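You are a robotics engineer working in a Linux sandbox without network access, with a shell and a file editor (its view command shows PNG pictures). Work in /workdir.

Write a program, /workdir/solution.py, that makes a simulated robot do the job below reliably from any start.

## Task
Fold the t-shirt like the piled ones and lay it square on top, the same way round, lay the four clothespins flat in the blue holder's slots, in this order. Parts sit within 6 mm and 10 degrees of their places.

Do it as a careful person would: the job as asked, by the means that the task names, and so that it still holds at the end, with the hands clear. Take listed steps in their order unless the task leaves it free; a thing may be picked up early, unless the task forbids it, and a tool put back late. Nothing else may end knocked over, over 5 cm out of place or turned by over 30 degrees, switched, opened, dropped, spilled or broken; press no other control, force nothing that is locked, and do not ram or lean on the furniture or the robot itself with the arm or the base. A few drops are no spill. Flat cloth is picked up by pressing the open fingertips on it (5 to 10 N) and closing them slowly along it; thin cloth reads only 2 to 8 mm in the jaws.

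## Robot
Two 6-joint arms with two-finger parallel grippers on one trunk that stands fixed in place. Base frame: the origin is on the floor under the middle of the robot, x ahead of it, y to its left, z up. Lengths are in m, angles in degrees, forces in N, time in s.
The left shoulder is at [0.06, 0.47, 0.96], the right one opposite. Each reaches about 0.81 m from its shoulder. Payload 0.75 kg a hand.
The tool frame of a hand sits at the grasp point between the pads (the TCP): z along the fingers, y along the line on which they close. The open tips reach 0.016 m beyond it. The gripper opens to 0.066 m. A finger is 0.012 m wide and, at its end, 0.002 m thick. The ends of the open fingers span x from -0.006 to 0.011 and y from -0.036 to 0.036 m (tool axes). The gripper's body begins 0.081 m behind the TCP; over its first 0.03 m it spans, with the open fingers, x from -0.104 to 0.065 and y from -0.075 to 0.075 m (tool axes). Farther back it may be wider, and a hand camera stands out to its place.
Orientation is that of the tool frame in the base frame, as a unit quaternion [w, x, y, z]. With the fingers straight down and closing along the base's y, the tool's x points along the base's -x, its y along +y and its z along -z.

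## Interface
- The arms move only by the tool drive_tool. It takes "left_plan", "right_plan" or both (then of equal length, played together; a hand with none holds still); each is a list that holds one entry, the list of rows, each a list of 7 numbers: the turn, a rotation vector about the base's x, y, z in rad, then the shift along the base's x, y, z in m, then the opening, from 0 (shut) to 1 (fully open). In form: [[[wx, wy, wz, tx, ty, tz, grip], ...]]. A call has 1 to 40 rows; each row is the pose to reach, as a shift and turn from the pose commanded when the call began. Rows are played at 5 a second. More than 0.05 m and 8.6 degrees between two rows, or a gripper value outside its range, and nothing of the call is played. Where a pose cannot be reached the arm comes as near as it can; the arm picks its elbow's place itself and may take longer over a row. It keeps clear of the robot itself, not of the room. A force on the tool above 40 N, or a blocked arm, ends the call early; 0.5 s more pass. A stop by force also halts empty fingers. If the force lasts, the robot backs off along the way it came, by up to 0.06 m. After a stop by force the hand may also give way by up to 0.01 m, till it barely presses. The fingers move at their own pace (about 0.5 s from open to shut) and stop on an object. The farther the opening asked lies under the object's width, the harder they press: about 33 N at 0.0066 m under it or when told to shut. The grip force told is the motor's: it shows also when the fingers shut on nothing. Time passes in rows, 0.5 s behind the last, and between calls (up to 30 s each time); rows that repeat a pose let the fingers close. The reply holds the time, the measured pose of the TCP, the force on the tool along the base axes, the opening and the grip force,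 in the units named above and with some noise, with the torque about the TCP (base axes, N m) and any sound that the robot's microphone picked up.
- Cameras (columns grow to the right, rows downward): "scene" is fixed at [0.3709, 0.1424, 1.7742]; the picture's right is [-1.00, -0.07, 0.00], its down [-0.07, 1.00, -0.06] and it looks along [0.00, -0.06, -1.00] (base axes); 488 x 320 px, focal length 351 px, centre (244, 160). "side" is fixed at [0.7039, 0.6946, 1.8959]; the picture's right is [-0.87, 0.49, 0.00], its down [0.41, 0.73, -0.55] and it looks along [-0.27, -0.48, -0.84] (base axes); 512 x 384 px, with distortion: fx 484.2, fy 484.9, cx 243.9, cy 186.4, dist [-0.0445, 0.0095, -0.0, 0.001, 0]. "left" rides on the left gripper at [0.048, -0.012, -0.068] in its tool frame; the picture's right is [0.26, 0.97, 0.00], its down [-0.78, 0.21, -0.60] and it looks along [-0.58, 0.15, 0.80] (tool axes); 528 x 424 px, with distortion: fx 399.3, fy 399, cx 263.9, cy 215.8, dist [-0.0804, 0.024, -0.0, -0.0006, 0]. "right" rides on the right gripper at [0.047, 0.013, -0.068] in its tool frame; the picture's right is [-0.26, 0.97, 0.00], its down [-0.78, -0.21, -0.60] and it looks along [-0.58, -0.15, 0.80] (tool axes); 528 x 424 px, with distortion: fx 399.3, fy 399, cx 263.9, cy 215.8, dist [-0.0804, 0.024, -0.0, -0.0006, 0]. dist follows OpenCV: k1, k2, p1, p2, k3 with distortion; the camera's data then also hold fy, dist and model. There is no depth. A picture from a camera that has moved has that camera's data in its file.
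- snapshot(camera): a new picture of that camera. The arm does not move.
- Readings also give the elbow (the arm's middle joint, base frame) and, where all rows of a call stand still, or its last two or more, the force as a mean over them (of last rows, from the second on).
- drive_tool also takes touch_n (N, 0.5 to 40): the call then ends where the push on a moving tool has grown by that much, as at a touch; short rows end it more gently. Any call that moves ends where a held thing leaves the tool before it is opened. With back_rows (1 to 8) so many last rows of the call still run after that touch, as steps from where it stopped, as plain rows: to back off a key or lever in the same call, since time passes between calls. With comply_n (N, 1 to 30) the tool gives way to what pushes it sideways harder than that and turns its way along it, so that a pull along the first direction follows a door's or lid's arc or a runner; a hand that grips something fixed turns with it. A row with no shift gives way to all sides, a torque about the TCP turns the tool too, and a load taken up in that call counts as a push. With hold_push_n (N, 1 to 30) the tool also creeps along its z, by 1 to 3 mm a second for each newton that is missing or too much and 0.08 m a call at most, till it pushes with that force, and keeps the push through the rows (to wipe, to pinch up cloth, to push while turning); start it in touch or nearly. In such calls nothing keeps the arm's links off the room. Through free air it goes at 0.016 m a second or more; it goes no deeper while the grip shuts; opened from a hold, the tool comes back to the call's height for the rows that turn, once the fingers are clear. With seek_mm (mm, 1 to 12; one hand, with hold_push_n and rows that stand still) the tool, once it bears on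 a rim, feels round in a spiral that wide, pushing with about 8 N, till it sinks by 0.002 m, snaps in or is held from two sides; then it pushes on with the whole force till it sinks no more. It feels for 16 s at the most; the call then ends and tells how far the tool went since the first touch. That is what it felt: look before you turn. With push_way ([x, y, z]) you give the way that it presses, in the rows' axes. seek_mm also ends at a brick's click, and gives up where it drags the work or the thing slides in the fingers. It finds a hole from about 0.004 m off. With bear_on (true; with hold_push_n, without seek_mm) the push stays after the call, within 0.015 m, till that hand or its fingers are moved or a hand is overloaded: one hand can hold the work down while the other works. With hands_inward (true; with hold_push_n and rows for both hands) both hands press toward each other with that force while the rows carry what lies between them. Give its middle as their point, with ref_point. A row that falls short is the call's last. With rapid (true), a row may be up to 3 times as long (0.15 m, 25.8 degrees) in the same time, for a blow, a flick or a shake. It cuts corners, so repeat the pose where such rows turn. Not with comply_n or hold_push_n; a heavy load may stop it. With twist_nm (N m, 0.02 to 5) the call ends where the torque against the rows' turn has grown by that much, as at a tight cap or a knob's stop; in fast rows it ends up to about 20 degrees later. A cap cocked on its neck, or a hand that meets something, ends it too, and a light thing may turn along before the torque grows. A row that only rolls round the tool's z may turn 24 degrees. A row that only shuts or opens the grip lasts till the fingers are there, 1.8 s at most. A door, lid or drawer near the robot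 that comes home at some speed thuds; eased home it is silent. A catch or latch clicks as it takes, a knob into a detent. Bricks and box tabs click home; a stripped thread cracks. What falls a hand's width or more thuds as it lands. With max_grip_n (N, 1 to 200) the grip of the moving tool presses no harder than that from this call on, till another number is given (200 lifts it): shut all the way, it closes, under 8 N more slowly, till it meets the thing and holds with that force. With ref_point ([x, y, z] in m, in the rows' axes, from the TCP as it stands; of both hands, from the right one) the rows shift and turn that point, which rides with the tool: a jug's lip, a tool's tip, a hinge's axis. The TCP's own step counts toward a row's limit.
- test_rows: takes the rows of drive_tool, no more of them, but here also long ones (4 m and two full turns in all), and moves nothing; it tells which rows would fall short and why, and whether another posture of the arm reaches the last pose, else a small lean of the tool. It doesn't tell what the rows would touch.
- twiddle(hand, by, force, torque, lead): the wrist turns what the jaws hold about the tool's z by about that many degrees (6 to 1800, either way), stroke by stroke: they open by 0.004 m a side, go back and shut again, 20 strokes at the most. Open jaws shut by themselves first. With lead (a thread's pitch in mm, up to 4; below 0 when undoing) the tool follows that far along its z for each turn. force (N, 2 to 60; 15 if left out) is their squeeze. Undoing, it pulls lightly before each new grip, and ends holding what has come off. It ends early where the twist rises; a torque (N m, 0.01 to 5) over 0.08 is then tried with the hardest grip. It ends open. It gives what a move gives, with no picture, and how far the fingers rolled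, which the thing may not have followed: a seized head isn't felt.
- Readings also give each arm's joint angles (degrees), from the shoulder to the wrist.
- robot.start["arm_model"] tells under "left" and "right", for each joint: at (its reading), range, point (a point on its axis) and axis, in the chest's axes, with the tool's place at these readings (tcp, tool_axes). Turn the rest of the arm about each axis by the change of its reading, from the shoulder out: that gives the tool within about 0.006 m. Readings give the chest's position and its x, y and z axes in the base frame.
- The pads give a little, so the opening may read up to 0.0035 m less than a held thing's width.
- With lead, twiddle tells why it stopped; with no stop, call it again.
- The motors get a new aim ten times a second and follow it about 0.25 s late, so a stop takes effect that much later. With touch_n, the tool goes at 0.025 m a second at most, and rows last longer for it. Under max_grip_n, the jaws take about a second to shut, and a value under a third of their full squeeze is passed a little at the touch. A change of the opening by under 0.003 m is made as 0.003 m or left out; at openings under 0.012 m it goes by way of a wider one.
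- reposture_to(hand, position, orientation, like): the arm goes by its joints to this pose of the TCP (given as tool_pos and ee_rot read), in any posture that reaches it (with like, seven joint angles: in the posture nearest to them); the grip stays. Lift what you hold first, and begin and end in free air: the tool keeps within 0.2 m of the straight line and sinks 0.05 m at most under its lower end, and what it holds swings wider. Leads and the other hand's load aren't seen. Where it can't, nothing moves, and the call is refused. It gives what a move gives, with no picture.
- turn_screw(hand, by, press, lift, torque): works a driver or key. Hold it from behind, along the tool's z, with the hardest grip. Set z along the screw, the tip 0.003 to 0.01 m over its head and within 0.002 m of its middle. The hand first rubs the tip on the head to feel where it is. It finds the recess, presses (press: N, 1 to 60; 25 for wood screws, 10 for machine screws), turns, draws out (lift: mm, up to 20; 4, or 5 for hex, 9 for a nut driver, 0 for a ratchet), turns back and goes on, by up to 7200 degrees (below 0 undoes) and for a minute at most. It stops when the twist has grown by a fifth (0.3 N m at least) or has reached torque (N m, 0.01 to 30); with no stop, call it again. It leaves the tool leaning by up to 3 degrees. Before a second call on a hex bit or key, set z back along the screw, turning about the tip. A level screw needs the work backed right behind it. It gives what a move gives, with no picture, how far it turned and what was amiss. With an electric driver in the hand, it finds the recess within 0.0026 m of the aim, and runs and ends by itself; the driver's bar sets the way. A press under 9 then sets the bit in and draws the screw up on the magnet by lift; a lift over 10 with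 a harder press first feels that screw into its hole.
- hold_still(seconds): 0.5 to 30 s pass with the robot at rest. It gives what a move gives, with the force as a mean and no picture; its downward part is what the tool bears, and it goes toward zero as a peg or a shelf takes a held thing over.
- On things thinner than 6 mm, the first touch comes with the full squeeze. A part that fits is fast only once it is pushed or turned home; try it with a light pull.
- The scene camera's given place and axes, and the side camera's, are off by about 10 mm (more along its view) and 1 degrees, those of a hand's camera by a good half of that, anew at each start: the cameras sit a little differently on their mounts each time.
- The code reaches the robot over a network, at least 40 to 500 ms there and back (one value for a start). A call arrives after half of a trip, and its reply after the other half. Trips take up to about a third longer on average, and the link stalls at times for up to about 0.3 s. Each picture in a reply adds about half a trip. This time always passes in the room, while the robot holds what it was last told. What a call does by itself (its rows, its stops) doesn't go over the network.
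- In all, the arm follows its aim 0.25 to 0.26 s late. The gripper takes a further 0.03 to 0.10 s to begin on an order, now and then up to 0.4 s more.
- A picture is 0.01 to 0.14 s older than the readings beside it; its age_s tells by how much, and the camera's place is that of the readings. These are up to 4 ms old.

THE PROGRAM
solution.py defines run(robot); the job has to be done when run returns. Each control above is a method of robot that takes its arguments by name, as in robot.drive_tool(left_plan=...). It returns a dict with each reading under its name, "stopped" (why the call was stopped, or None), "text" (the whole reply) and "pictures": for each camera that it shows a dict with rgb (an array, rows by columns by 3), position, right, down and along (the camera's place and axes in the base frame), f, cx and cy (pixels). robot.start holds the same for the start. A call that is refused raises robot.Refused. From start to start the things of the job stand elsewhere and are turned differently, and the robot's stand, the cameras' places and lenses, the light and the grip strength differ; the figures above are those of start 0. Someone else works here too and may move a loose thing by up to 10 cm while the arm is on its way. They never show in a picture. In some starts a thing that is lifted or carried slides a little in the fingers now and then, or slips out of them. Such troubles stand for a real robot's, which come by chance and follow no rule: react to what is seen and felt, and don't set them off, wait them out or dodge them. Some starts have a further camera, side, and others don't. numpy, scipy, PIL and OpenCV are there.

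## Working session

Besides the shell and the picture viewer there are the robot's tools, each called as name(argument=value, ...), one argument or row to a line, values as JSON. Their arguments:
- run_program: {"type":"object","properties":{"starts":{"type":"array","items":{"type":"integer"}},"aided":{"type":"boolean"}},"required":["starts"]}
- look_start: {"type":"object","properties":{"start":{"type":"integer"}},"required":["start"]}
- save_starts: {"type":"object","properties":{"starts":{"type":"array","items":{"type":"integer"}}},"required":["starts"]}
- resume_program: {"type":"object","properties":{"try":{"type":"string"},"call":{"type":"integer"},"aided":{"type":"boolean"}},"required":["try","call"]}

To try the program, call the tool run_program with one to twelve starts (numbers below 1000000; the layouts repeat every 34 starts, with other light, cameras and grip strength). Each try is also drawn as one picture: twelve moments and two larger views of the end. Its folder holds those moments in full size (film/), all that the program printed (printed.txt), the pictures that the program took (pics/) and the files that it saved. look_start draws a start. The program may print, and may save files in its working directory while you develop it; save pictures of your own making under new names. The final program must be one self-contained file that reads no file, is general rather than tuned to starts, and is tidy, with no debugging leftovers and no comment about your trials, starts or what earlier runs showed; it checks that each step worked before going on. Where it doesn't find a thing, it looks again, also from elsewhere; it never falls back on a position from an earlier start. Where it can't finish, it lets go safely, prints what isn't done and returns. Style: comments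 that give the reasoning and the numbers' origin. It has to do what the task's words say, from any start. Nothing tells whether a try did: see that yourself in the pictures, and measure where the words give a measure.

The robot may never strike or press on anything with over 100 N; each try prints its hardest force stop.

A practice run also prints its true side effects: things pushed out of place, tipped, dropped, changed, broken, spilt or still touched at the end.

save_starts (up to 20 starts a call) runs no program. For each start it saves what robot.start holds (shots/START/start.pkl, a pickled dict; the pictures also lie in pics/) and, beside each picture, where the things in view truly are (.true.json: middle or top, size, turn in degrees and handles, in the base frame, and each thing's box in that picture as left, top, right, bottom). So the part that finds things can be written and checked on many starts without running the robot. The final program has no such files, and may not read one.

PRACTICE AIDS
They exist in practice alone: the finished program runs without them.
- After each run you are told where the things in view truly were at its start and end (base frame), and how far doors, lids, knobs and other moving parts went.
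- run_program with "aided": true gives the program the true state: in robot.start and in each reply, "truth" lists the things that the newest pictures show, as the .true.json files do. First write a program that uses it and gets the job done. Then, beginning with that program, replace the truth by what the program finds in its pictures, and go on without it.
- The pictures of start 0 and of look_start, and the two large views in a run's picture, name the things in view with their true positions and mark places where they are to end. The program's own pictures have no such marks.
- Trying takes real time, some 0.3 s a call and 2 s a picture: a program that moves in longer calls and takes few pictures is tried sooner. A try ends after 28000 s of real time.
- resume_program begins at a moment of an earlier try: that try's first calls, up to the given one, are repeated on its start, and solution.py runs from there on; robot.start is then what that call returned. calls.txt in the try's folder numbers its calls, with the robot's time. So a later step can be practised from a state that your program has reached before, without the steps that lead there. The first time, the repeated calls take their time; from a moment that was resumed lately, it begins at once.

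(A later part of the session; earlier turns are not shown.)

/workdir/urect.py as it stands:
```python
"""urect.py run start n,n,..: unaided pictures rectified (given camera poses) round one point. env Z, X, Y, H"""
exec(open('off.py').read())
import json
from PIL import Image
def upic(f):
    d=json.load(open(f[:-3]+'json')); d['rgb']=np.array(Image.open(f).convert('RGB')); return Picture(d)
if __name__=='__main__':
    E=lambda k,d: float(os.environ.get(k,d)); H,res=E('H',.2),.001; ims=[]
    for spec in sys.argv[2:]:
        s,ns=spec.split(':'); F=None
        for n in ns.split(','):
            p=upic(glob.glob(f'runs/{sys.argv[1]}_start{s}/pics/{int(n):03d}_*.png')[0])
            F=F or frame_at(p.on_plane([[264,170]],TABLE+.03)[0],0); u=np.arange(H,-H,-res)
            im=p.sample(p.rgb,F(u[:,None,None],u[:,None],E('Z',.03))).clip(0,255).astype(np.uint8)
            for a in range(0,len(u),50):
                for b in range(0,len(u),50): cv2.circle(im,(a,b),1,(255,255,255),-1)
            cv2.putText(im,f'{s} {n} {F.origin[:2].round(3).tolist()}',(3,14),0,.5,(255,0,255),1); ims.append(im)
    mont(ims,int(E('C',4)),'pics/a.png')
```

View /workdir/pics/b.png

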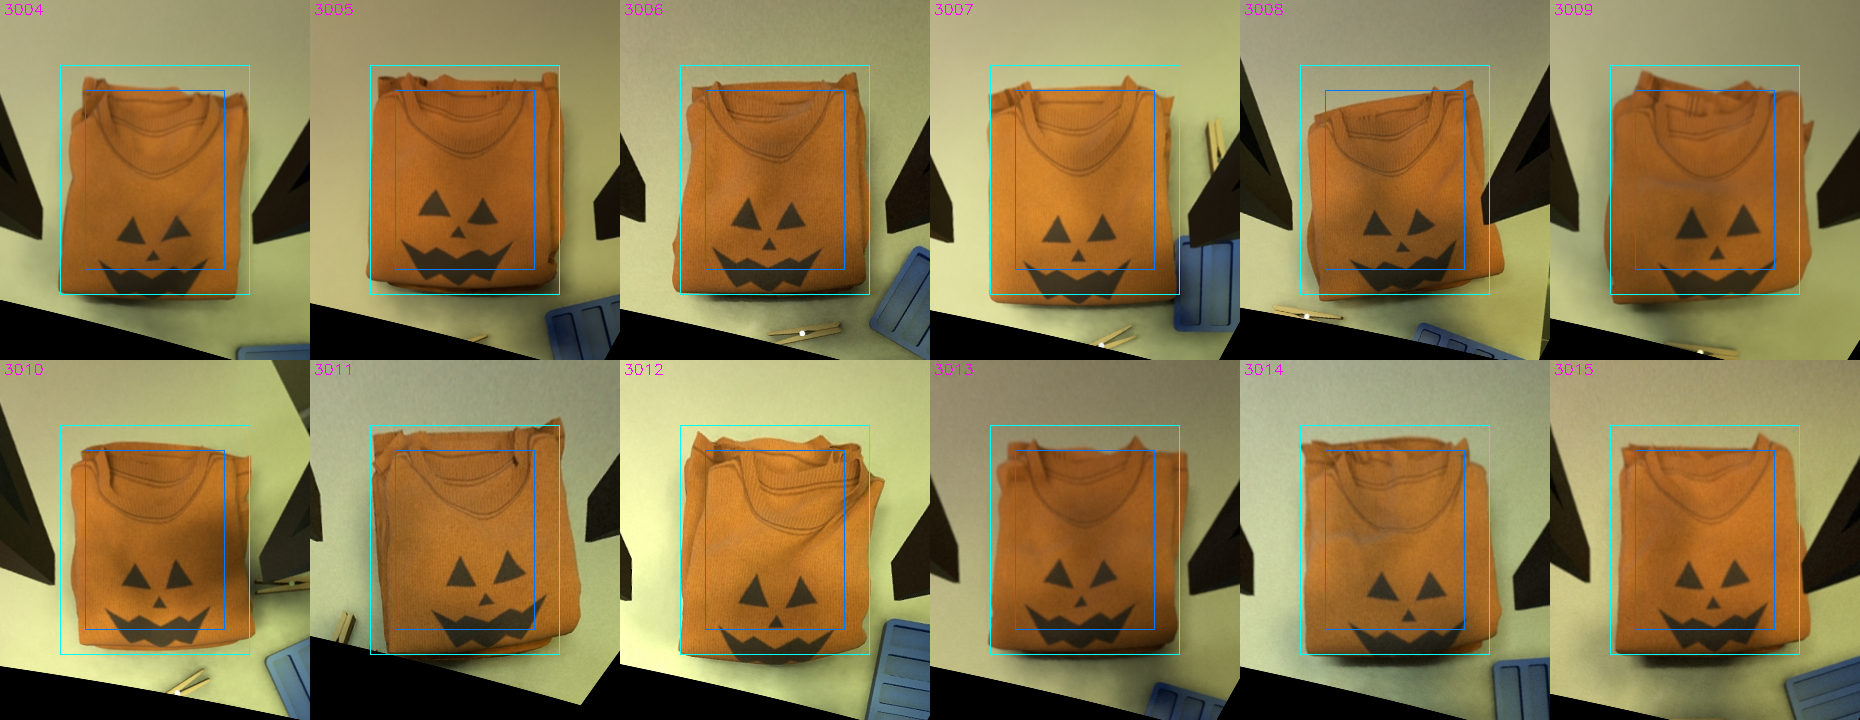

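View /workdir/pics/a.png

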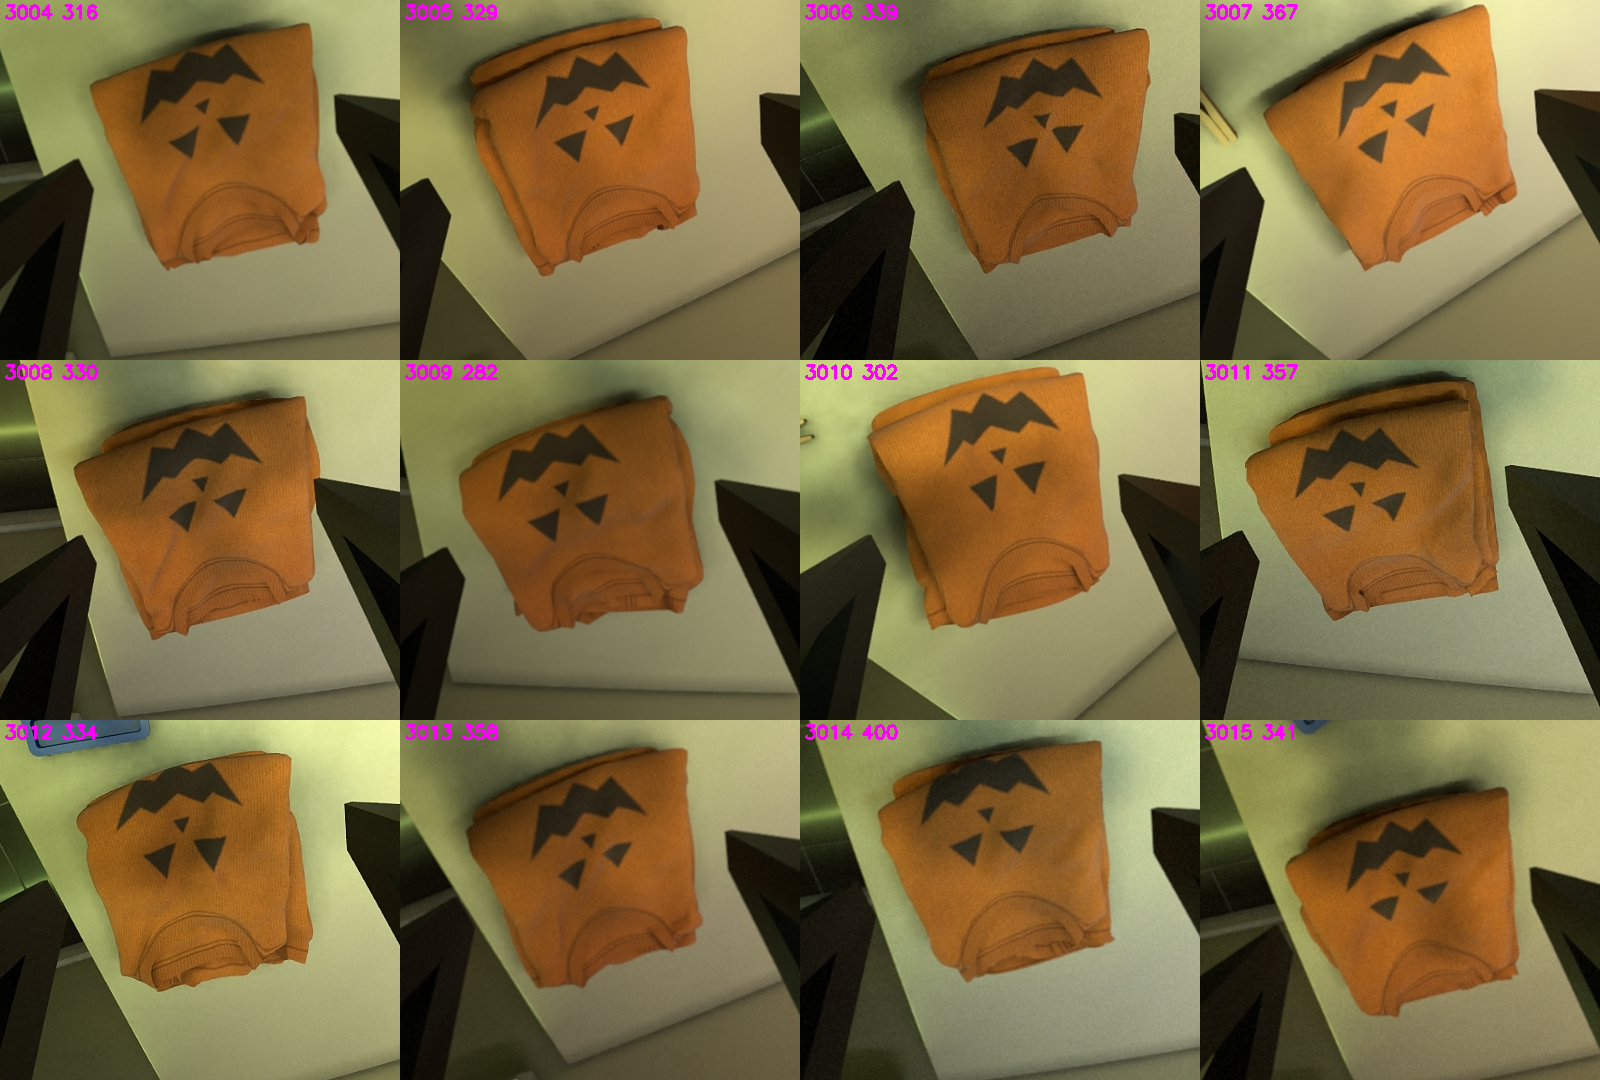

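```bash
cd /workdir && cmp solution.py old/final046.py && wc -l solution.py && cat dev/f7_cloth.py
```

```text
1686 solution.py
# ---------------------------------------------------------------- handling cloth

# A kind of pinch: how wide the jaws come down, how far they tilt so that the outer finger is on the
# table when the inner one is on the cloth, how thick the cloth is, and how far the hand moves in as they
# shut, so that the inner finger does not drag the top layer out.
Pinch = namedtuple("Pinch", "gap tilt thickness sweep")
EDGE_PINCH = Pinch(0.028, 6, 0.003, 0.001)         # the flat shirt's two layers
HEM_PINCH = Pinch(0.032, 8, 0.008, 0.005)          # the hem with a side folded onto it
BUNDLE_PINCH = Pinch(FULL_GAP, 14, 0.018, 0.04)    # the shoulders with sleeves and hem folded onto them
OUTSIDE = 0.008                        # the outer finger comes down this far off the cloth
TRIES = 4

# Where to pinch: a point on an edge, the heading into the cloth, the hand's yaw, the kind of pinch,
# and the hand's lean along the edge.
Grip = namedtuple("Grip", "edge inward yaw kind lean", defaults=[0])


def pressing(force):
    return {"hold_push_n": force, "push_way": [0, 0, -1]}


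def holds_cloth(arm):
    """Empty jaws read under 1 mm, two layers 2 mm and the whole bundle about 8 mm."""
    return 0.001 < arm.gap < 0.016


def pinch_pose(arm, grip):
    """The jaws across an edge. For reach they lean along it, which keeps both fingertips down."""
    spot = grip.edge + unit(grip.inward) * (grip.kind.gap / 2 - OUTSIDE)
    along, R = arm.easy_yaw(spot, grip.yaw), tool_axes(grip.yaw, grip.kind.tilt, grip.inward)
    leans = sorted(range(-40, 41), key=lambda lean: abs(lean - grip.lean))
    return arm.first_reachable([(spot, tipped(lean, along) @ R) for lean in leans])


def hover(arm, grip):
    """Come to a place from which the camera sees the edge just ahead of the fingertips."""
    spot, R = pinch_pose(arm, grip)
    arm.rise(0.07)
    arm.travel(spot - R[:, 2] * 0.1 + UP * 0.02, R, grip.kind.gap / FULL_GAP)
    arm.move([(spot - R[:, 2] * 0.07, R)])


def aimed(arm, grip):
    """A grip moved to where the hovering hand sees the edge. The bundle's edge has no one height to go by."""
    if grip.kind is BUNDLE_PINCH:
        return grip
    seen = arm.look().cloth_edge(grip.edge, grip.inward, max(grip.kind.thickness / 2, RIM))
    return grip if seen is None else grip._replace(edge=seen)


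def pinch(grips):
    """From the hover, pinch up the cloth's edge. True if every hand holds it.

    The hands shut together: one alone would drag the cloth from under the other.
    """
    kind = next(iter(grips.values())).kind
    poses = {arm: pinch_pose(arm, aimed(arm, grip)) for arm, grip in grips.items()}
    for height in (kind.thickness + 0.03, kind.thickness + 0.012, kind.thickness / 3 + 0.006):
        move({arm: [(spot + UP * height, R)] for arm, (spot, R) in poses.items()})
    shares, plans = np.array([0, 0, 0, 0.2, 0.4, 0.6, 0.8, 1, 1]), {}     # three rows to find the table, then shut
    for arm, grip in grips.items():
        way = [(arm.tip + unit(grip.inward) * kind.sweep * share, arm.axes) for share in shares]
        plans[arm] = arm.rows_for(way, arm.grip * (1 - shares))[0]
    shut = play(plans, max_grip_n=200, **pressing(6))
    for arm in grips:
        if not shut or arm.gap > 0.01:
            arm.set_gap(0)
    return all(map(holds_cloth, grips))


def take_hold(grips):
    """Pinch with each arm at its grip. True if all of them hold."""
    for _ in range(TRIES):
        for arm, grip in grips.items():
            hover(arm, grip)
        if pinch(grips):
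            return True
        for arm, grip in grips.items():
            arm.set_gap(grip.kind.gap)
    return False


def carry(arms, stations, pace=0.7):
    """Take held cloth through stations, each a list of the arms' poses. False if it slipped out."""
    for _ in range(TRIES):
        move(dict(zip(arms, zip(*stations))), pace=pace)
        if not all(map(holds_cloth, arms)):
            return False
        if all(np.linalg.norm(arm.tip - tip) < 0.006 for arm, (tip, _) in zip(arms, stations[-1])):
            break
        # The call ended early, or the arms sag: go on from the nearest station.
        at = np.argmin([np.linalg.norm(poses[0][0] - arms[0].tip) for poses in stations])
        stations = stations[min(at + 1, len(stations) - 1):]
    return True


def let_go(arms, gap, opening, leaving):
    """Open the jaws to `gap` while the hands shift by half of that along `opening`, so that one finger stays
    put. Then take the hands through the shifts in `leaving`."""
    move({arm: [arm.reaching(arm.tip + opening * (gap - arm.gap) / 2, arm.axes)] for arm in arms}, gap / FULL_GAP)
    for arm in arms:
        if arm.gap < gap - 0.005:
            arm.set_gap(gap)
    move({arm: [arm.reaching(arm.tip + shift, arm.axes) for shift in leaving] for arm in arms}, pace=0.5)


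def slide(arm, stations, thickness, push=4, step=0.024):
    """Press the open fingertips on the cloth at the first frame and take it through the others.

    The fingers grip the cloth better than the table does, so a light push is enough. Returns how far they went.
    """
    lean = next((lean for lean in range(41)
                 if all(arm.spare(at.origin, tool_axes(at.yaw, lean)) > 0.02 for at in stations)), 40)
    first, R = stations[0], tool_axes(stations[0].yaw, lean)
    arm.rise(0.1)
    arm.travel(first(0, 0, 0.1), R, 1.0)
    arm.lower(first.origin, R, [thickness + 0.03, thickness])
    arm.send([[0] * 6 + [1]] * 6, **pressing(push))
    start, way = arm.tip, []
    for a, b in zip(stations, stations[1:]):
        steps = int(max(apart(a.origin, b.origin) / step, abs(b.yaw - a.yaw) / 6)) + 1
        way += [(start + a.origin + (b.origin - a.origin) * share - first.origin,
                 tool_axes(a.yaw + (b.yaw - a.yaw) * share, lean)) for share in np.linspace(0, 1, steps + 1)[1:]]
    arm.move(way, **pressing(push))
    arm.rise(0.1)
    return arm.tip - start


# ---------------------------------------------------------------- folding the shirt

CREASE = 0.09                          # from the middle line: half the pile's width, less the fold's bulge
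HALF_WIDTH, NAPE = 0.166, np.array([0.434, 0.0])
CUFF, CUFF_YAW = np.array([0.296, 0.2325]), 32     # the middle of the left cuff's edge, and that edge's heading
HALF_FOLDED = np.array([*SHIRT[SHIRT[:, 1] < CREASE], (0.424, CREASE), (0.0, CREASE)])
STRIP = mirrored([(0.0, 0.089), (0.424, 0.093), (0.438, 0.067), (0.449, 0.054), (0.436, 0.026), (0.434, 0.0)])
APART_LEAN = 35                        # two hands that work side by side lean apart by this much
SHARES = np.linspace(0, 1, 13)[1:]

# The fold across. The hem hangs in a curve, so with the fingertips this high the nape lies this far ahead
# of them. They end short of the nape by what hangs beyond them and a finger's width.
HEM_LIFT, NAPE_AHEAD, HEM_SHORT = 0.245, 0.262, 0.052

# The flip. The fingers hold the bundle this far from its end and to either side of its middle line.
BITE, GRIP_V = 0.04, 0.07
# It lies square on the pile if the fingers lay it along this line (u, v, yaw in the pile's frame), with its fold
# landing this far along it. The stiffer left arm bites 8 mm deeper than the right, so it hangs a little askew.
LAYING_LINE, LANDING = (-0.179, -0.012, 1.0), 0.065
LAY_REACH = 0.745                      # from a shoulder to the pile's far corners, with the fingers leaning out


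def ramp(run, drop, floor=0.0, steep=0.0):
    """The distances and heights along which hanging cloth is laid down, till the lower finger just clears it.

    Between a straight line and a circle's arc, the cloth neither buckles nor drags the part that lies already.
    Up to the distance `steep` the way is nearly plumb, so that cloth lands there whether it hangs long or short.
    """
    return [(max(run * share, 0.3 * run * share + 0.7 * steep), floor + 0.035 + (drop - 0.035) * (1 - share ** 1.4))
            for share in [0, *SHARES]]


class Folding:
    """The work on the shirt. It lies face down with its collar far; the piled ones lie face up, collars far.

    So its sides and then its hem are folded onto its back, the bundle is turned round on the table, and
    two hands flip it end over end onto the pile. Only the left arm reaches the flat shirt and only the
    right one the pile's far end, so both are slid to where the next step can reach them, and the pile
    is slid back in the end.
    """

    def __init__(self, left, right, scene):
        self.left, self.right, self.scene = left, right, scene
        self.hands, self.sides = [left, right], {left: 1, right: -1}
        self.home, self.pile_top = scene.pile, PILE_TOP
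        # The strip's hem stays about where the shirt's is, on the table, but far enough from the trunk for two hands.
        self.near = max(0.335, min(scene.shirt(0, v)[0] for v in (-HALF_WIDTH, HALF_WIDTH)) - 0.01)
        self.strip_place = Frame(self.near, max(0.155, max(self.home(u, v)[1] for u, v in PILE) + CREASE + 0.02), 0)
        # Turned 13 degrees short of a half turn, the bundle leaves the left wrist room to roll through the flip.
        self.flip_place = self.strip_place.shifted(0.12, 0, 167)

    def fold_and_lay(self):
        self.fold_side(self.scene.shirt, 1)
        shirt = self.bring_in_right_cuff(self.scene.shirt)
        self.fold_side(shirt, -1)
        bundle = self.turn_round(self.fold_hem(*self.bring_in_strip(shirt)))
        self.slide_pile(self.laying_place())
        self.lay_on_pile(bundle)
        self.smooth_collar()
        self.check_pile()

    def view(self, spot, distance, yaw, lean=-15):
        self.left.rise(0.1)
        return self.left.view(spot, distance, yaw, lean).without(self.scene.pile, PILE, PILE_TOP)

    def measure(self, what, frame, polygon, height, spots, **how):
        """Fit an outline near a frame to views of some spots in it; if that fails, to views from farther off.

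        A fifth of the outline has to fit: a sound fit has twice that even where the pile hides a part.
        """
        middle = (polygon.min(0) + polygon.max(0)) / 2
        for distance, turned, gate in ((0.38, -10, 0.08), (0.46, -40, 0.14)):
            pictures = [self.view(frame(*spot), distance, wrap(frame.yaw, 180) + turned) for spot in spots]
            fitted = fit_outline(pictures, "cloth", frame.shifted(*middle), polygon - middle, [height], gate, **how)
            if fitted.support > 0.4 * np.ptp(polygon, axis=0).sum():
                return fitted, pictures
        raise Unfinished(f"{what} does not have the outline it should have")

    def fold_side(self, shirt, side):
        """Fold a side of the shirt (1: left, -1: right) onto its back: the hem's corner, then the sleeve."""
        left, cuff = self.left, CUFF * [1, side]
        if not self.fold_corner(shirt, side, 0.02, HALF_WIDTH):
            raise Unfinished("a corner of the hem could not be pinched")
        mark(self, "corner", shirt)
        guess = shirt.shifted(-0.02, -side * 0.005)            # the corner draws the sleeve after it
        picture = self.view(guess(*cuff), 0.22, shirt.yaw + side * CUFF_YAW, 0)
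        seen = fit_outline([picture], "cloth", guess.shifted(*cuff), SHIRT - cuff, [RIM], gate=0.045, reach=0.085)
        along = seen.yaw + side * CUFF_YAW
        if not take_hold({left: Grip(seen.origin, along - side * 90, along, EDGE_PINCH)}):
            raise Unfinished("a cuff could not be pinched")
        # To its mirror image in the crease, less the 0.02 m that are in the jaws; the second sleeve lies on the first.
        end = shirt(cuff[0] + 0.005, side * (2 * CREASE - CUFF[1] + 0.02), 0.022 - 0.004 * side)
        self.lay_over(end, shirt.yaw + side * (90 - CUFF_YAW), side)
        mark(self, "cuff", shirt)
        self.tuck_side(shirt, side)

    def fold_corner(self, shirt, side, u, v):
        """Take the hem's corner from (u, v) to its mirror image in the crease. False if it could not be pinched."""
        if not take_hold({self.left: Grip(shirt(u, side * v), shirt.yaw - side * 90, shirt.yaw, EDGE_PINCH)}):
            return False
        self.lay_over(shirt(0.02, side * (2 * CREASE - HALF_WIDTH + 0.02), 0.02), shirt.yaw + side * 90, side)
        return True

    def lay_over(self, end, pointing, side):
        """Take the held edge over in an arc and let it go, the fingers pointing along the cloth that trails
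        from them. The arc is a quarter as high as it is long: a higher one would drag the lower layer."""
        left = self.left
        start, R, R_end = left.tip, left.axes, tool_axes(pointing - side * 90, 45, pointing)
        way = [(start + (end - start) * (1 - np.cos(a)) / 2 + UP * apart(start, end) / 4 * np.sin(a),
                blend(R, R_end, a / np.pi)) for a in SHARES * np.pi]
        carry([left], [[left.reaching(*pose)] for pose in way], 1.0)       # what slips out, tuck_side finds
        out = unit(pointing) * -0.025
        let_go([left], 0.015, UP * abs(left.axes[2, 1]), [out + UP * 0.009, out * 1.5 + UP * 0.07])

    def tuck_side(self, shirt, side):
        """Look at a folded side, and fold in the hem's corner or the sleeve again if it lies outside the crease."""
        for _ in range(TRIES):
            pictures = [self.view(shirt(u, side * 0.09), 0.36, shirt.yaw) for u in (0.07, 0.3)]
            corner, sleeve = (shirt.local(p.on_plane(p.rim("cloth"), TABLE + 0.006)) * [1, side] for p in pictures)
            corner = corner[(abs(corner[:, 0] - 0.05) < 0.1) & (abs(corner[:, 1] - CREASE - 0.075) < 0.053)]
            sleeve = sleeve[(abs(sleeve[:, 0] - 0.3) < 0.12) & (abs(sleeve[:, 1] - CREASE - 0.115) < 0.07)]
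            mark(self, "tuck", (len(corner), len(sleeve)))
            if len(sleeve) > 40:
                u, v = sleeve[sleeve[:, 1].argmax()]
                grip = Grip(shirt(u, side * (v - 0.004)), shirt.yaw - side * 90, shirt.yaw, EDGE_PINCH)
                if take_hold({self.left: grip}):
                    self.lay_over(shirt(u, side * (2 * CREASE - v + 0.02), 0.026), shirt.yaw + side * 90, side)
            elif len(corner) > 20:
                u, v = corner[corner[:, 1].argmax()]
                self.fold_corner(shirt, side, u + 0.008, v - 0.004)
            else:
                return

    def bring_in_right_cuff(self, shirt):
        """Slide the half-folded shirt left till its right cuff is in reach and clear of the pile."""
        def awkward(frame):
            cuff = frame(CUFF[0], -CUFF[1])
            return self.left.distance(cuff) > 0.665 or signed_distance(self.home.local([cuff]), PILE)[0] < 0.07

        shift = next((shift for shift in np.arange(0, 0.16, 0.01) if not awkward(shirt.shifted(0, shift))), 0.16)
        if shift > 0.015:
            slide(self.left, [shirt.shifted(0.22, 0.06 + v, -90) for v in (0, shift)], 0.012)
            shirt = shirt.shifted(0, shift)
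        fitted, _ = self.measure("the half-folded shirt", shirt, HALF_FOLDED, RIM, [(0.07, -0.07), (0.28, -0.1)])
        return fitted.shifted(*-(HALF_FOLDED.min(0) + HALF_FOLDED.max(0)) / 2)

    def strip_ends(self, strip):
        """Frames at the hem and at the nape of the folded strip, which may be bent."""
        whole, pictures = self.measure("the shirt with its sides folded in", strip, STRIP, 0.007, [(0.05, 0), (0.3, 0)])
        strip = whole.shifted(-STRIP[:, 0].max() / 2, 0)
        return [fit_outline(pictures, "cloth", strip.shifted(*end), STRIP - end, [0.007], gate=0.04, reach=0.17,
                            stretch=(0, stretch)) for end, stretch in ((np.zeros(2), 0.15), (NAPE, 0.05))]

    def bring_in_strip(self, strip):
        """Walk the strip to where both hands reach its hem. Returns the frames of its ends.

        Pressed at its middle it would kink. Pressed 0.12 m from an end, it swings about a point
        0.07 m from the other end, with a third of the bending. So its ends are swung in turn.
        """
        place = self.strip_place
        for _ in range(2 * TRIES):
            steps = np.ceil(abs(place.local(strip(0.22, 0))[1]) / 0.12)
            goal = between(strip, place, 1 / max(steps, 1))
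            pivot = strip(0.37, 0)
            swung = frame_at(pivot, strip.yaw + wrap(heading_of(pivot - goal(0.1, 0)) - strip.yaw)).shifted(-0.37, 0)
            slide(self.left, [at.shifted(0.12, 0, -90) for at in (strip, swung)], 0.012, 6)
            slide(self.left, [at.shifted(0.31, 0, -45) for at in (swung, goal)], 0.014, 6)
            hem, nape = self.strip_ends(goal)
            strip = frame_at(hem.origin, heading_of(nape.origin - hem.origin))
            if abs(place.local(strip(0.22, 0))[1]) < 0.025 and apart(hem.origin, place.origin) < 0.03:
                break
        return hem, nape

    def grip_end(self, end, half, kind, spread):
        """Pinch an end of the cloth, `half` to either side of its middle.

        Returns where across it each hand is to carry it: `spread` farther out, which keeps the end taut.
        """
        if not take_hold({arm: Grip(end(0, side * half), end.yaw, end.yaw - side * 90, kind, APART_LEAN)
                          for arm, side in self.sides.items()}):
            raise Unfinished("it could not be pinched with both hands")
        return {arm: end.local(arm.tip)[1] + side * spread for arm, side in self.sides.items()}

    def carry_end(self, held, stations):
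        """Take a held end through stations of a frame, a distance along it and a height."""
        poses = [[arm.reaching(frame(u, held[arm], height), tool_axes(frame.yaw - side * 90, APART_LEAN))
                  for arm, side in self.sides.items()] for frame, u, height in stations]
        if not carry(self.hands, poses):
            raise Unfinished("it slipped out of the fingers")

    def let_down(self, held, frame, way):
        """Take hanging cloth to the top of a ramp along a frame, let its swing die away, and go down the ramp."""
        stations = [(frame, *at) for at in way]
        self.carry_end(held, stations[:1])
        self.left.reading.update(self.left.robot.hold_still(seconds=2.5))
        for part in (stations[1:7], stations[7:]):
            self.carry_end(held, part)

    def wipe_off(self, frame, gap, length, rise):
        """Let a held end go by stroking on along a frame, which lays the cloth beyond the fingers flat."""
        let_go(self.hands, gap, frame.u, [frame.u * length + UP * rise, frame.u * (length + 0.005) + UP * 0.07])

    def fold_hem(self, hem, nape):
        """Fold the hem up to the collar. Returns about where the bundle then lies."""
        half = -hem.outline[0, 1] - 0.015                      # a finger's width in from the corners
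        held = self.grip_end(hem, half, HEM_PINCH, 0.003)
        strip = top = frame_at(hem.origin, heading_of(nape.origin - hem.origin))
        # Lifting the hem draws the collar in, which brings it within the right arm's reach.
        while top.origin[0] > max(0.29, self.near - 0.06) and self.right.distance(top(0.22, -half)) > 0.72:
            top = top.shifted(-0.005, 0)
        self.carry_end(held, [(between(strip, top, share), 0, 0.012 + (HEM_LIFT - 0.012) * share) for share in SHARES])
        mark(self, "top", top)
        way = ramp(NAPE_AHEAD - HEM_SHORT, HEM_LIFT)
        self.carry_end(held, [(top, *at) for at in way[1:7]])
        # The collar end swings as it is drawn in. Half way over, each hand sees the opposite shoulder.
        nape = fit_outline([arm.look() for arm in self.hands], "cloth", top.shifted(NAPE_AHEAD, 0), STRIP - NAPE,
                           [0.007], gate=0.05, reach=0.14)
        goal = nape.shifted(-NAPE_AHEAD, 0) if nape.support > 0.12 else top
        self.carry_end(held, [(between(top, goal, min(k / 4, 1)), *at) for k, at in enumerate(way[7:], 1)])
        mark(self, "down", goal)
        self.wipe_off(goal, 0.02, 0.03, -0.008)
        self.right.park()
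        return goal.shifted(0.16, 0)

    def measure_bundle(self, bundle):
        spots = [(-0.04 * np.sign(np.cos(np.radians(bundle.yaw))), 0)]
        return self.measure("the folded shirt", bundle, PILE, 0.012, spots, stretch=(0.1, 0.1))[0]

    def turn_round(self, bundle):
        """Turn the bundle on the table till its open end faces the robot. Returns its frame."""
        goal, bundle = self.flip_place, self.measure_bundle(bundle)
        for _ in range(TRIES):
            swing = wrap(goal.yaw - bundle.yaw - 90) + 90
            if abs(swing) < 12 and apart(bundle.origin, goal.origin) < 0.025:
                break
            start = frame_at(bundle.origin, -45 - swing / 2)
            swing *= 1.05                                      # the cloth slips by about this much under the fingers
            way = [start, frame_at(goal.origin, start.yaw + swing)]
            if abs(swing) > 45:        # its corners swing wide: keep them from the table's edge and from the pins
                way[1:1] = [frame_at(goal.origin + [0.02, 0.06, 0], start.yaw + swing * part) for part in (0.05, 0.95)]
            slide(self.left, way, 0.02, 8)
            bundle = self.measure_bundle(goal)
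        self.left.park()
        return bundle

    def laying_place(self):
        """The place nearest the pile's own where both hands reach its far end, clear of the holder and the bundle."""
        home = self.home
        places = home.grid(0.26, 0.01).reshape(-1, 3)
        cost = np.linalg.norm(places - home.origin, axis=1)
        for arm, side in self.sides.items():
            grips = places + home(PILE[:, 0].max() - BITE, side * GRIP_V) - home.origin
            cost += 10 * np.maximum(np.linalg.norm((grips - SHOULDER[arm.side])[:, :2], axis=1) - LAY_REACH, 0)
        for frame, polygon in ((self.scene.holder, HOLDER), (self.flip_place, PILE)):
            cost += 10 * np.maximum(0.02 - signed_distance(places[:, :2], touching(home, frame, polygon)), 0)
        return frame_at(places[cost.argmin()], home.yaw)

    def slide_pile(self, goal):
        """Slide the pile to a place by a press on its top, as near its middle as the arm reaches.

        Pressed hard and drawn slowly, its shirts stay together. It trails the fingers by about 0.01 m. For that
        press the soft arm has to be able to aim 0.06 m below them, or the call ends short.
        """
        right, pile = self.right, self.scene.measure_pile()
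        for within, margin in ((0.015, 0.015), (0.02, 0.015), (0.025, 0.025), (0.03, 0.035)):
            if apart(goal.origin, pile.origin) < within:
                return
            ends = np.array([pile.origin, goal.origin + unit(heading_of(goal.origin - pile.origin)) * 0.01])
            yaw = right.away(ends.mean(0))
            beyond = max(margin - right.spare(ends + UP * (PILE_TOP - 0.06), tool_axes(yaw, 40)).min(), 0)
            went = slide(right, [frame_at(end, yaw).shifted(-beyond, 0) for end in ends], self.pile_top, 20, 0.01)
            self.scene.pile = frame_at(pile.origin + went, pile.yaw)
            pile = self.scene.measure_pile()
        if apart(goal.origin, pile.origin) > 0.04:
            raise Unfinished("the pile did not follow the fingers")

    def grip_bundle(self, bundle, half, deeper):
        """Pinch the bundle's shoulders. Returns their frame, the hold, the bite and the length that will hang.

        The longer the bundle, the farther back its hem lies: past 0.225 m, the bite has to go deeper to catch it.
        """
        self.right.park()
        picture = self.view(bundle(0.075, 0), 0.34, wrap(bundle.yaw, 180) - 10)
        shoulders = fit_outline([picture], "cloth", bundle.shifted(0.1, 0), STRIP - NAPE, [0.007], gate=0.04,
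                                reach=0.13, stretch=(0, 0.05)).shifted(0, 0, 180)
        length = shoulders.local(bundle(bundle.outline[:, 0].min(), 0))[0]
        mark(self, "length", length)
        deeper += np.clip(3 * (length - 0.225), 0, 0.018)
        held = self.grip_end(shoulders.shifted(deeper, 0), half, BUNDLE_PINCH, 0.009)
        return shoulders, held, BITE + deeper, length - BITE - deeper

    def lay_on_pile(self, bundle):
        """Take the bundle by its shoulders, hang it, and lay it face up on the pile."""
        shoulders, held, bite, drop = self.grip_bundle(bundle, GRIP_V, 0.0)
        if min(arm.gap for arm in self.hands) < 0.0055:      # all layers read over 6 mm, without the hem under 5 mm
            let_go(self.hands, FULL_GAP, UP / 4 - shoulders.u, [UP * 0.07])        # the pinch's own way back
            self.right.park()
            shoulders, held, bite, drop = self.grip_bundle(self.measure_bundle(bundle), GRIP_V - 0.006, 0.006)
        pile = self.scene.pile
        self.carry_end(held, [(shoulders, bite + 0.01 + 0.04 * share, 0.025 + 0.235 * share) for share in SHARES])
        # The layers sag unevenly as they are lifted. Let down once on the bare table, where they slide, they square up.
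        bare, way = shoulders.shifted(0.04, 0), ramp(drop + 0.01, drop)
        self.let_down(held, bare, way[:10])
        line, laying = pile.shifted(*LAYING_LINE), ramp(drop + 0.02, drop, PILE_TOP, LANDING)
        self.carry_end(held, [(bare, *at) for at in way[8::-1]]
                       + [(between(bare, line, share), laying[0][0] * share, 0.26) for share in SHARES[2::3]])
        mark(self, "hung", pile)
        self.let_down(held, line, laying)
        mark(self, "laid", pile)
        self.wipe_off(line, 0.025, bite, -0.013)
        mark(self, "wiped", pile)
        self.pile_top = PILE_TOP + 0.018
        self.scene.rims.append(self.pile_top - 0.005)
        self.right.rise(0.16)
        self.left.park()

    def smooth_collar(self):
        """Stroke the laid shirt from its middle to its collar, which may have stayed rolled back.

        The fingertips just dip into the loose top layer. Leaning by more than 45 degrees, the gripper would too.
        """
        right, pile = self.right, self.scene.pile
        end, R = right.first_reachable([(pile(u, 0, self.pile_top), tool_axes(right.away(pile.origin), lean))
                                        for u in (0.1, 0.09, 0.08, 0.07) for lean in range(30, 46, 5)], 0.008)
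        start = pile(0.015, 0, self.pile_top + 0.006)
        right.travel(start - R[:, 2] * 0.07, R, 0.6)
        right.lower(start, R, [0.02, 0.0])
        right.move([(end, R)], pace=0.3)
        right.rise(0.16)

    def check_pile(self):
        """Nothing of the laid shirt may show over 0.025 m outside the pile's outline, at whatever height it lies."""
        pile = self.scene.pile
        picture = self.right.view(pile(-0.02, 0, self.pile_top), 0.36, pile.yaw, -22)
        rim = picture.rim("cloth")
        outside = np.min([signed_distance(pile.local(picture.on_plane(rim, TABLE + height)), PILE)
                          for height in (0.01, PILE_TOP, self.pile_top + 0.01)], 0)
        mark(self, "out", np.sort(np.r_[np.zeros(40), outside])[-40])
        if (outside > 0.025).sum() > 40:
            raise Unfinished("a part of it lies beside the pile")

    def return_pile(self):
        if apart(self.scene.pile.origin, self.home.origin) > 0.015:
            self.slide_pile(self.home)

    def work_areas(self):
        """Convex polygons that the cloth and the pile will sweep."""
        strip = [self.strip_place(u, v) for u in (-0.06, 0.46) for v in (-0.125, 0.2)]
        bundle = [self.flip_place(u, v) for u in (-0.12, 0.12) for v in (-0.11, 0.11)]
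        way = [frame(u, v) for frame in (self.laying_place(), self.home) for u in (-0.135, 0.11) for v in (-0.1, 0.1)]
        return [hull(strip), hull(bundle), hull(way)]


def touching(pile, frame, polygon):
    """The polygon of places for the pile's middle at which it would touch another thing."""
    return hull([frame(*a) - pile(*b) + pile.origin for a in polygon for b in PILE])
```

```bash
cd /workdir && cat dev/f9_run.py
```

```text
# ---------------------------------------------------------------- the job

def stand_clear(arms):
    """Set down what the hands hold, open them and park them."""
    for arm in arms:
        if arm.gap < 0.022 and arm.tip[2] > TABLE + 0.11:
            arm.move([arm.reaching(np.r_[arm.tip[:2], TABLE + 0.09], arm.axes)], touch_n=15)
    for arm in arms:
        arm.set_gap(max(arm.gap, 0.035))
    for arm in arms:
        arm.park()


def run(robot):
    reading = dict(robot.start)
    left, right = arms = Arm(robot, "left", reading), Arm(robot, "right", reading)
    try:
        scene = Scene(right, survey_shirt(robot, left, right))
        folding, pins = Folding(left, right, scene), Pins(left, right, scene)
        pins.clear_away(folding.work_areas())
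        right.park()
    except (Unfinished, robot.Refused) as reason:
        print(f"Neither the shirt nor the clothespins are done: {reason}")
        return stand_clear(arms)
    for step, what in ((folding.fold_and_lay, "The shirt is not folded onto the pile"),
                       (folding.return_pile, "The pile is not back in its place"),
                       (pins.fill_holder, "The clothespins are not done")):
        try:
            step()
        except (Unfinished, robot.Refused) as reason:
            print(f"{what}: {reason}")
        stand_clear(arms)
```

```bash
cd /workdir && python3 ujudge.py 046 2>&1 | tail -30; cat ujudge.py | head -70
```

```text
3004 support 0.59 moved 24 far 103 left 97 right -94 nearmost -119
3005 support 0.70 moved 23 far 109 left 99 right -100 nearmost -113
3006 support 0.58 moved 15 far 107 left 103 right -95 nearmost -113
3007 support 0.59 moved 19 far 103 left 98 right -88 nearmost -125
3008 support 0.29 moved 22 far 100 left 88 right -109 nearmost -121
3009 support 0.54 moved 18 far 109 left 101 right -107 nearmost -123
3010 support 0.49 moved 14 far 99 left 85 right -99 nearmost -110
3011 support 0.54 moved 10 far 121 left 93 right -115 nearmost -118
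3012 support 0.50 moved 19 far 107 left 97 right -108 nearmost -121
3013 support 0.57 moved 23 far 103 left 97 right -103 nearmost -111
3014 support 0.65 moved 25 far 103 left 92 right -106 nearmost -115
3015 support 0.60 moved 16 far 106 left 90 right -105 nearmost -115
"""ujudge.py run: laid shirt rectified in the frame of the pile as fitted just before laying (same viewpoint)"""
exec(open('urect.py').read().split("if __name__")[0])
run=sys.argv[1]; ims=[]; res,H,W=.001,.18,.155
for d in [f'runs/{run}_start{s}' for s in sys.argv[2:]] or sorted(glob.glob(f'runs/{run}_*')):
    fs=sorted(glob.glob(d+'/pics/*.png')); k=max(i for i,f in enumerate(fs) if 'left' in f)
    R=[f for f in fs[:k] if 'right' in f]; a=upic(R[-2]); after=[upic(f) for f in fs[k+1:k+3]]
    b=min(after,key=lambda p:np.linalg.norm(p.place-a.place)+abs(rotvec(p.axes@a.axes.T)).sum()*.1)
    yaw=heading_of(a.axes[:,1]); best=None
    for dy in(-25,-10,5):
      for du in(0,.04):
        g=frame_at(a.on_plane([[264,170]],TABLE+.04)[0],yaw+dy).shifted(du,0); f=fit_outline([a],'cloth',g,PILE,[PILE_RIM],gate=.05)
        if not best or f.support>best.support: best=f
    F=best; u=np.arange(H,-H,-res); v=np.arange(W,-W,-res); px=lambda q:(int((W-q[1])/res),int((H-q[0])/res))
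    im=b.sample(b.rgb,F(u[:,None,None],v[:,None],.052)).clip(0,255).astype(np.uint8)
    cv2.rectangle(im,px((.1145,.0945)),px((-.1145,-.0945)),(0,255,255),1); cv2.rectangle(im,px((.0895,.0695)),px((-.0895,-.0695)),(0,120,255),1)
    rim=F.local(b.on_plane(b.rim('cloth'),TABLE+.052))*1000; rim=rim[(abs(rim)<170).all(1)]
    print(d[-4:],'support %.2f'%F.support,'moved %.0f'%(np.linalg.norm(b.place-a.place)*1000),'far %.0f left %.0f right %.0f nearmost %.0f'%(rim[:,0].max(),rim[:,1].max(),rim[:,1].min(),rim[:,0].min()))
    cv2.putText(im,d[-4:],(3,14),0,.5,(255,0,255),1); ims.append(im)
mont(ims,6,'pics/b.png')
```

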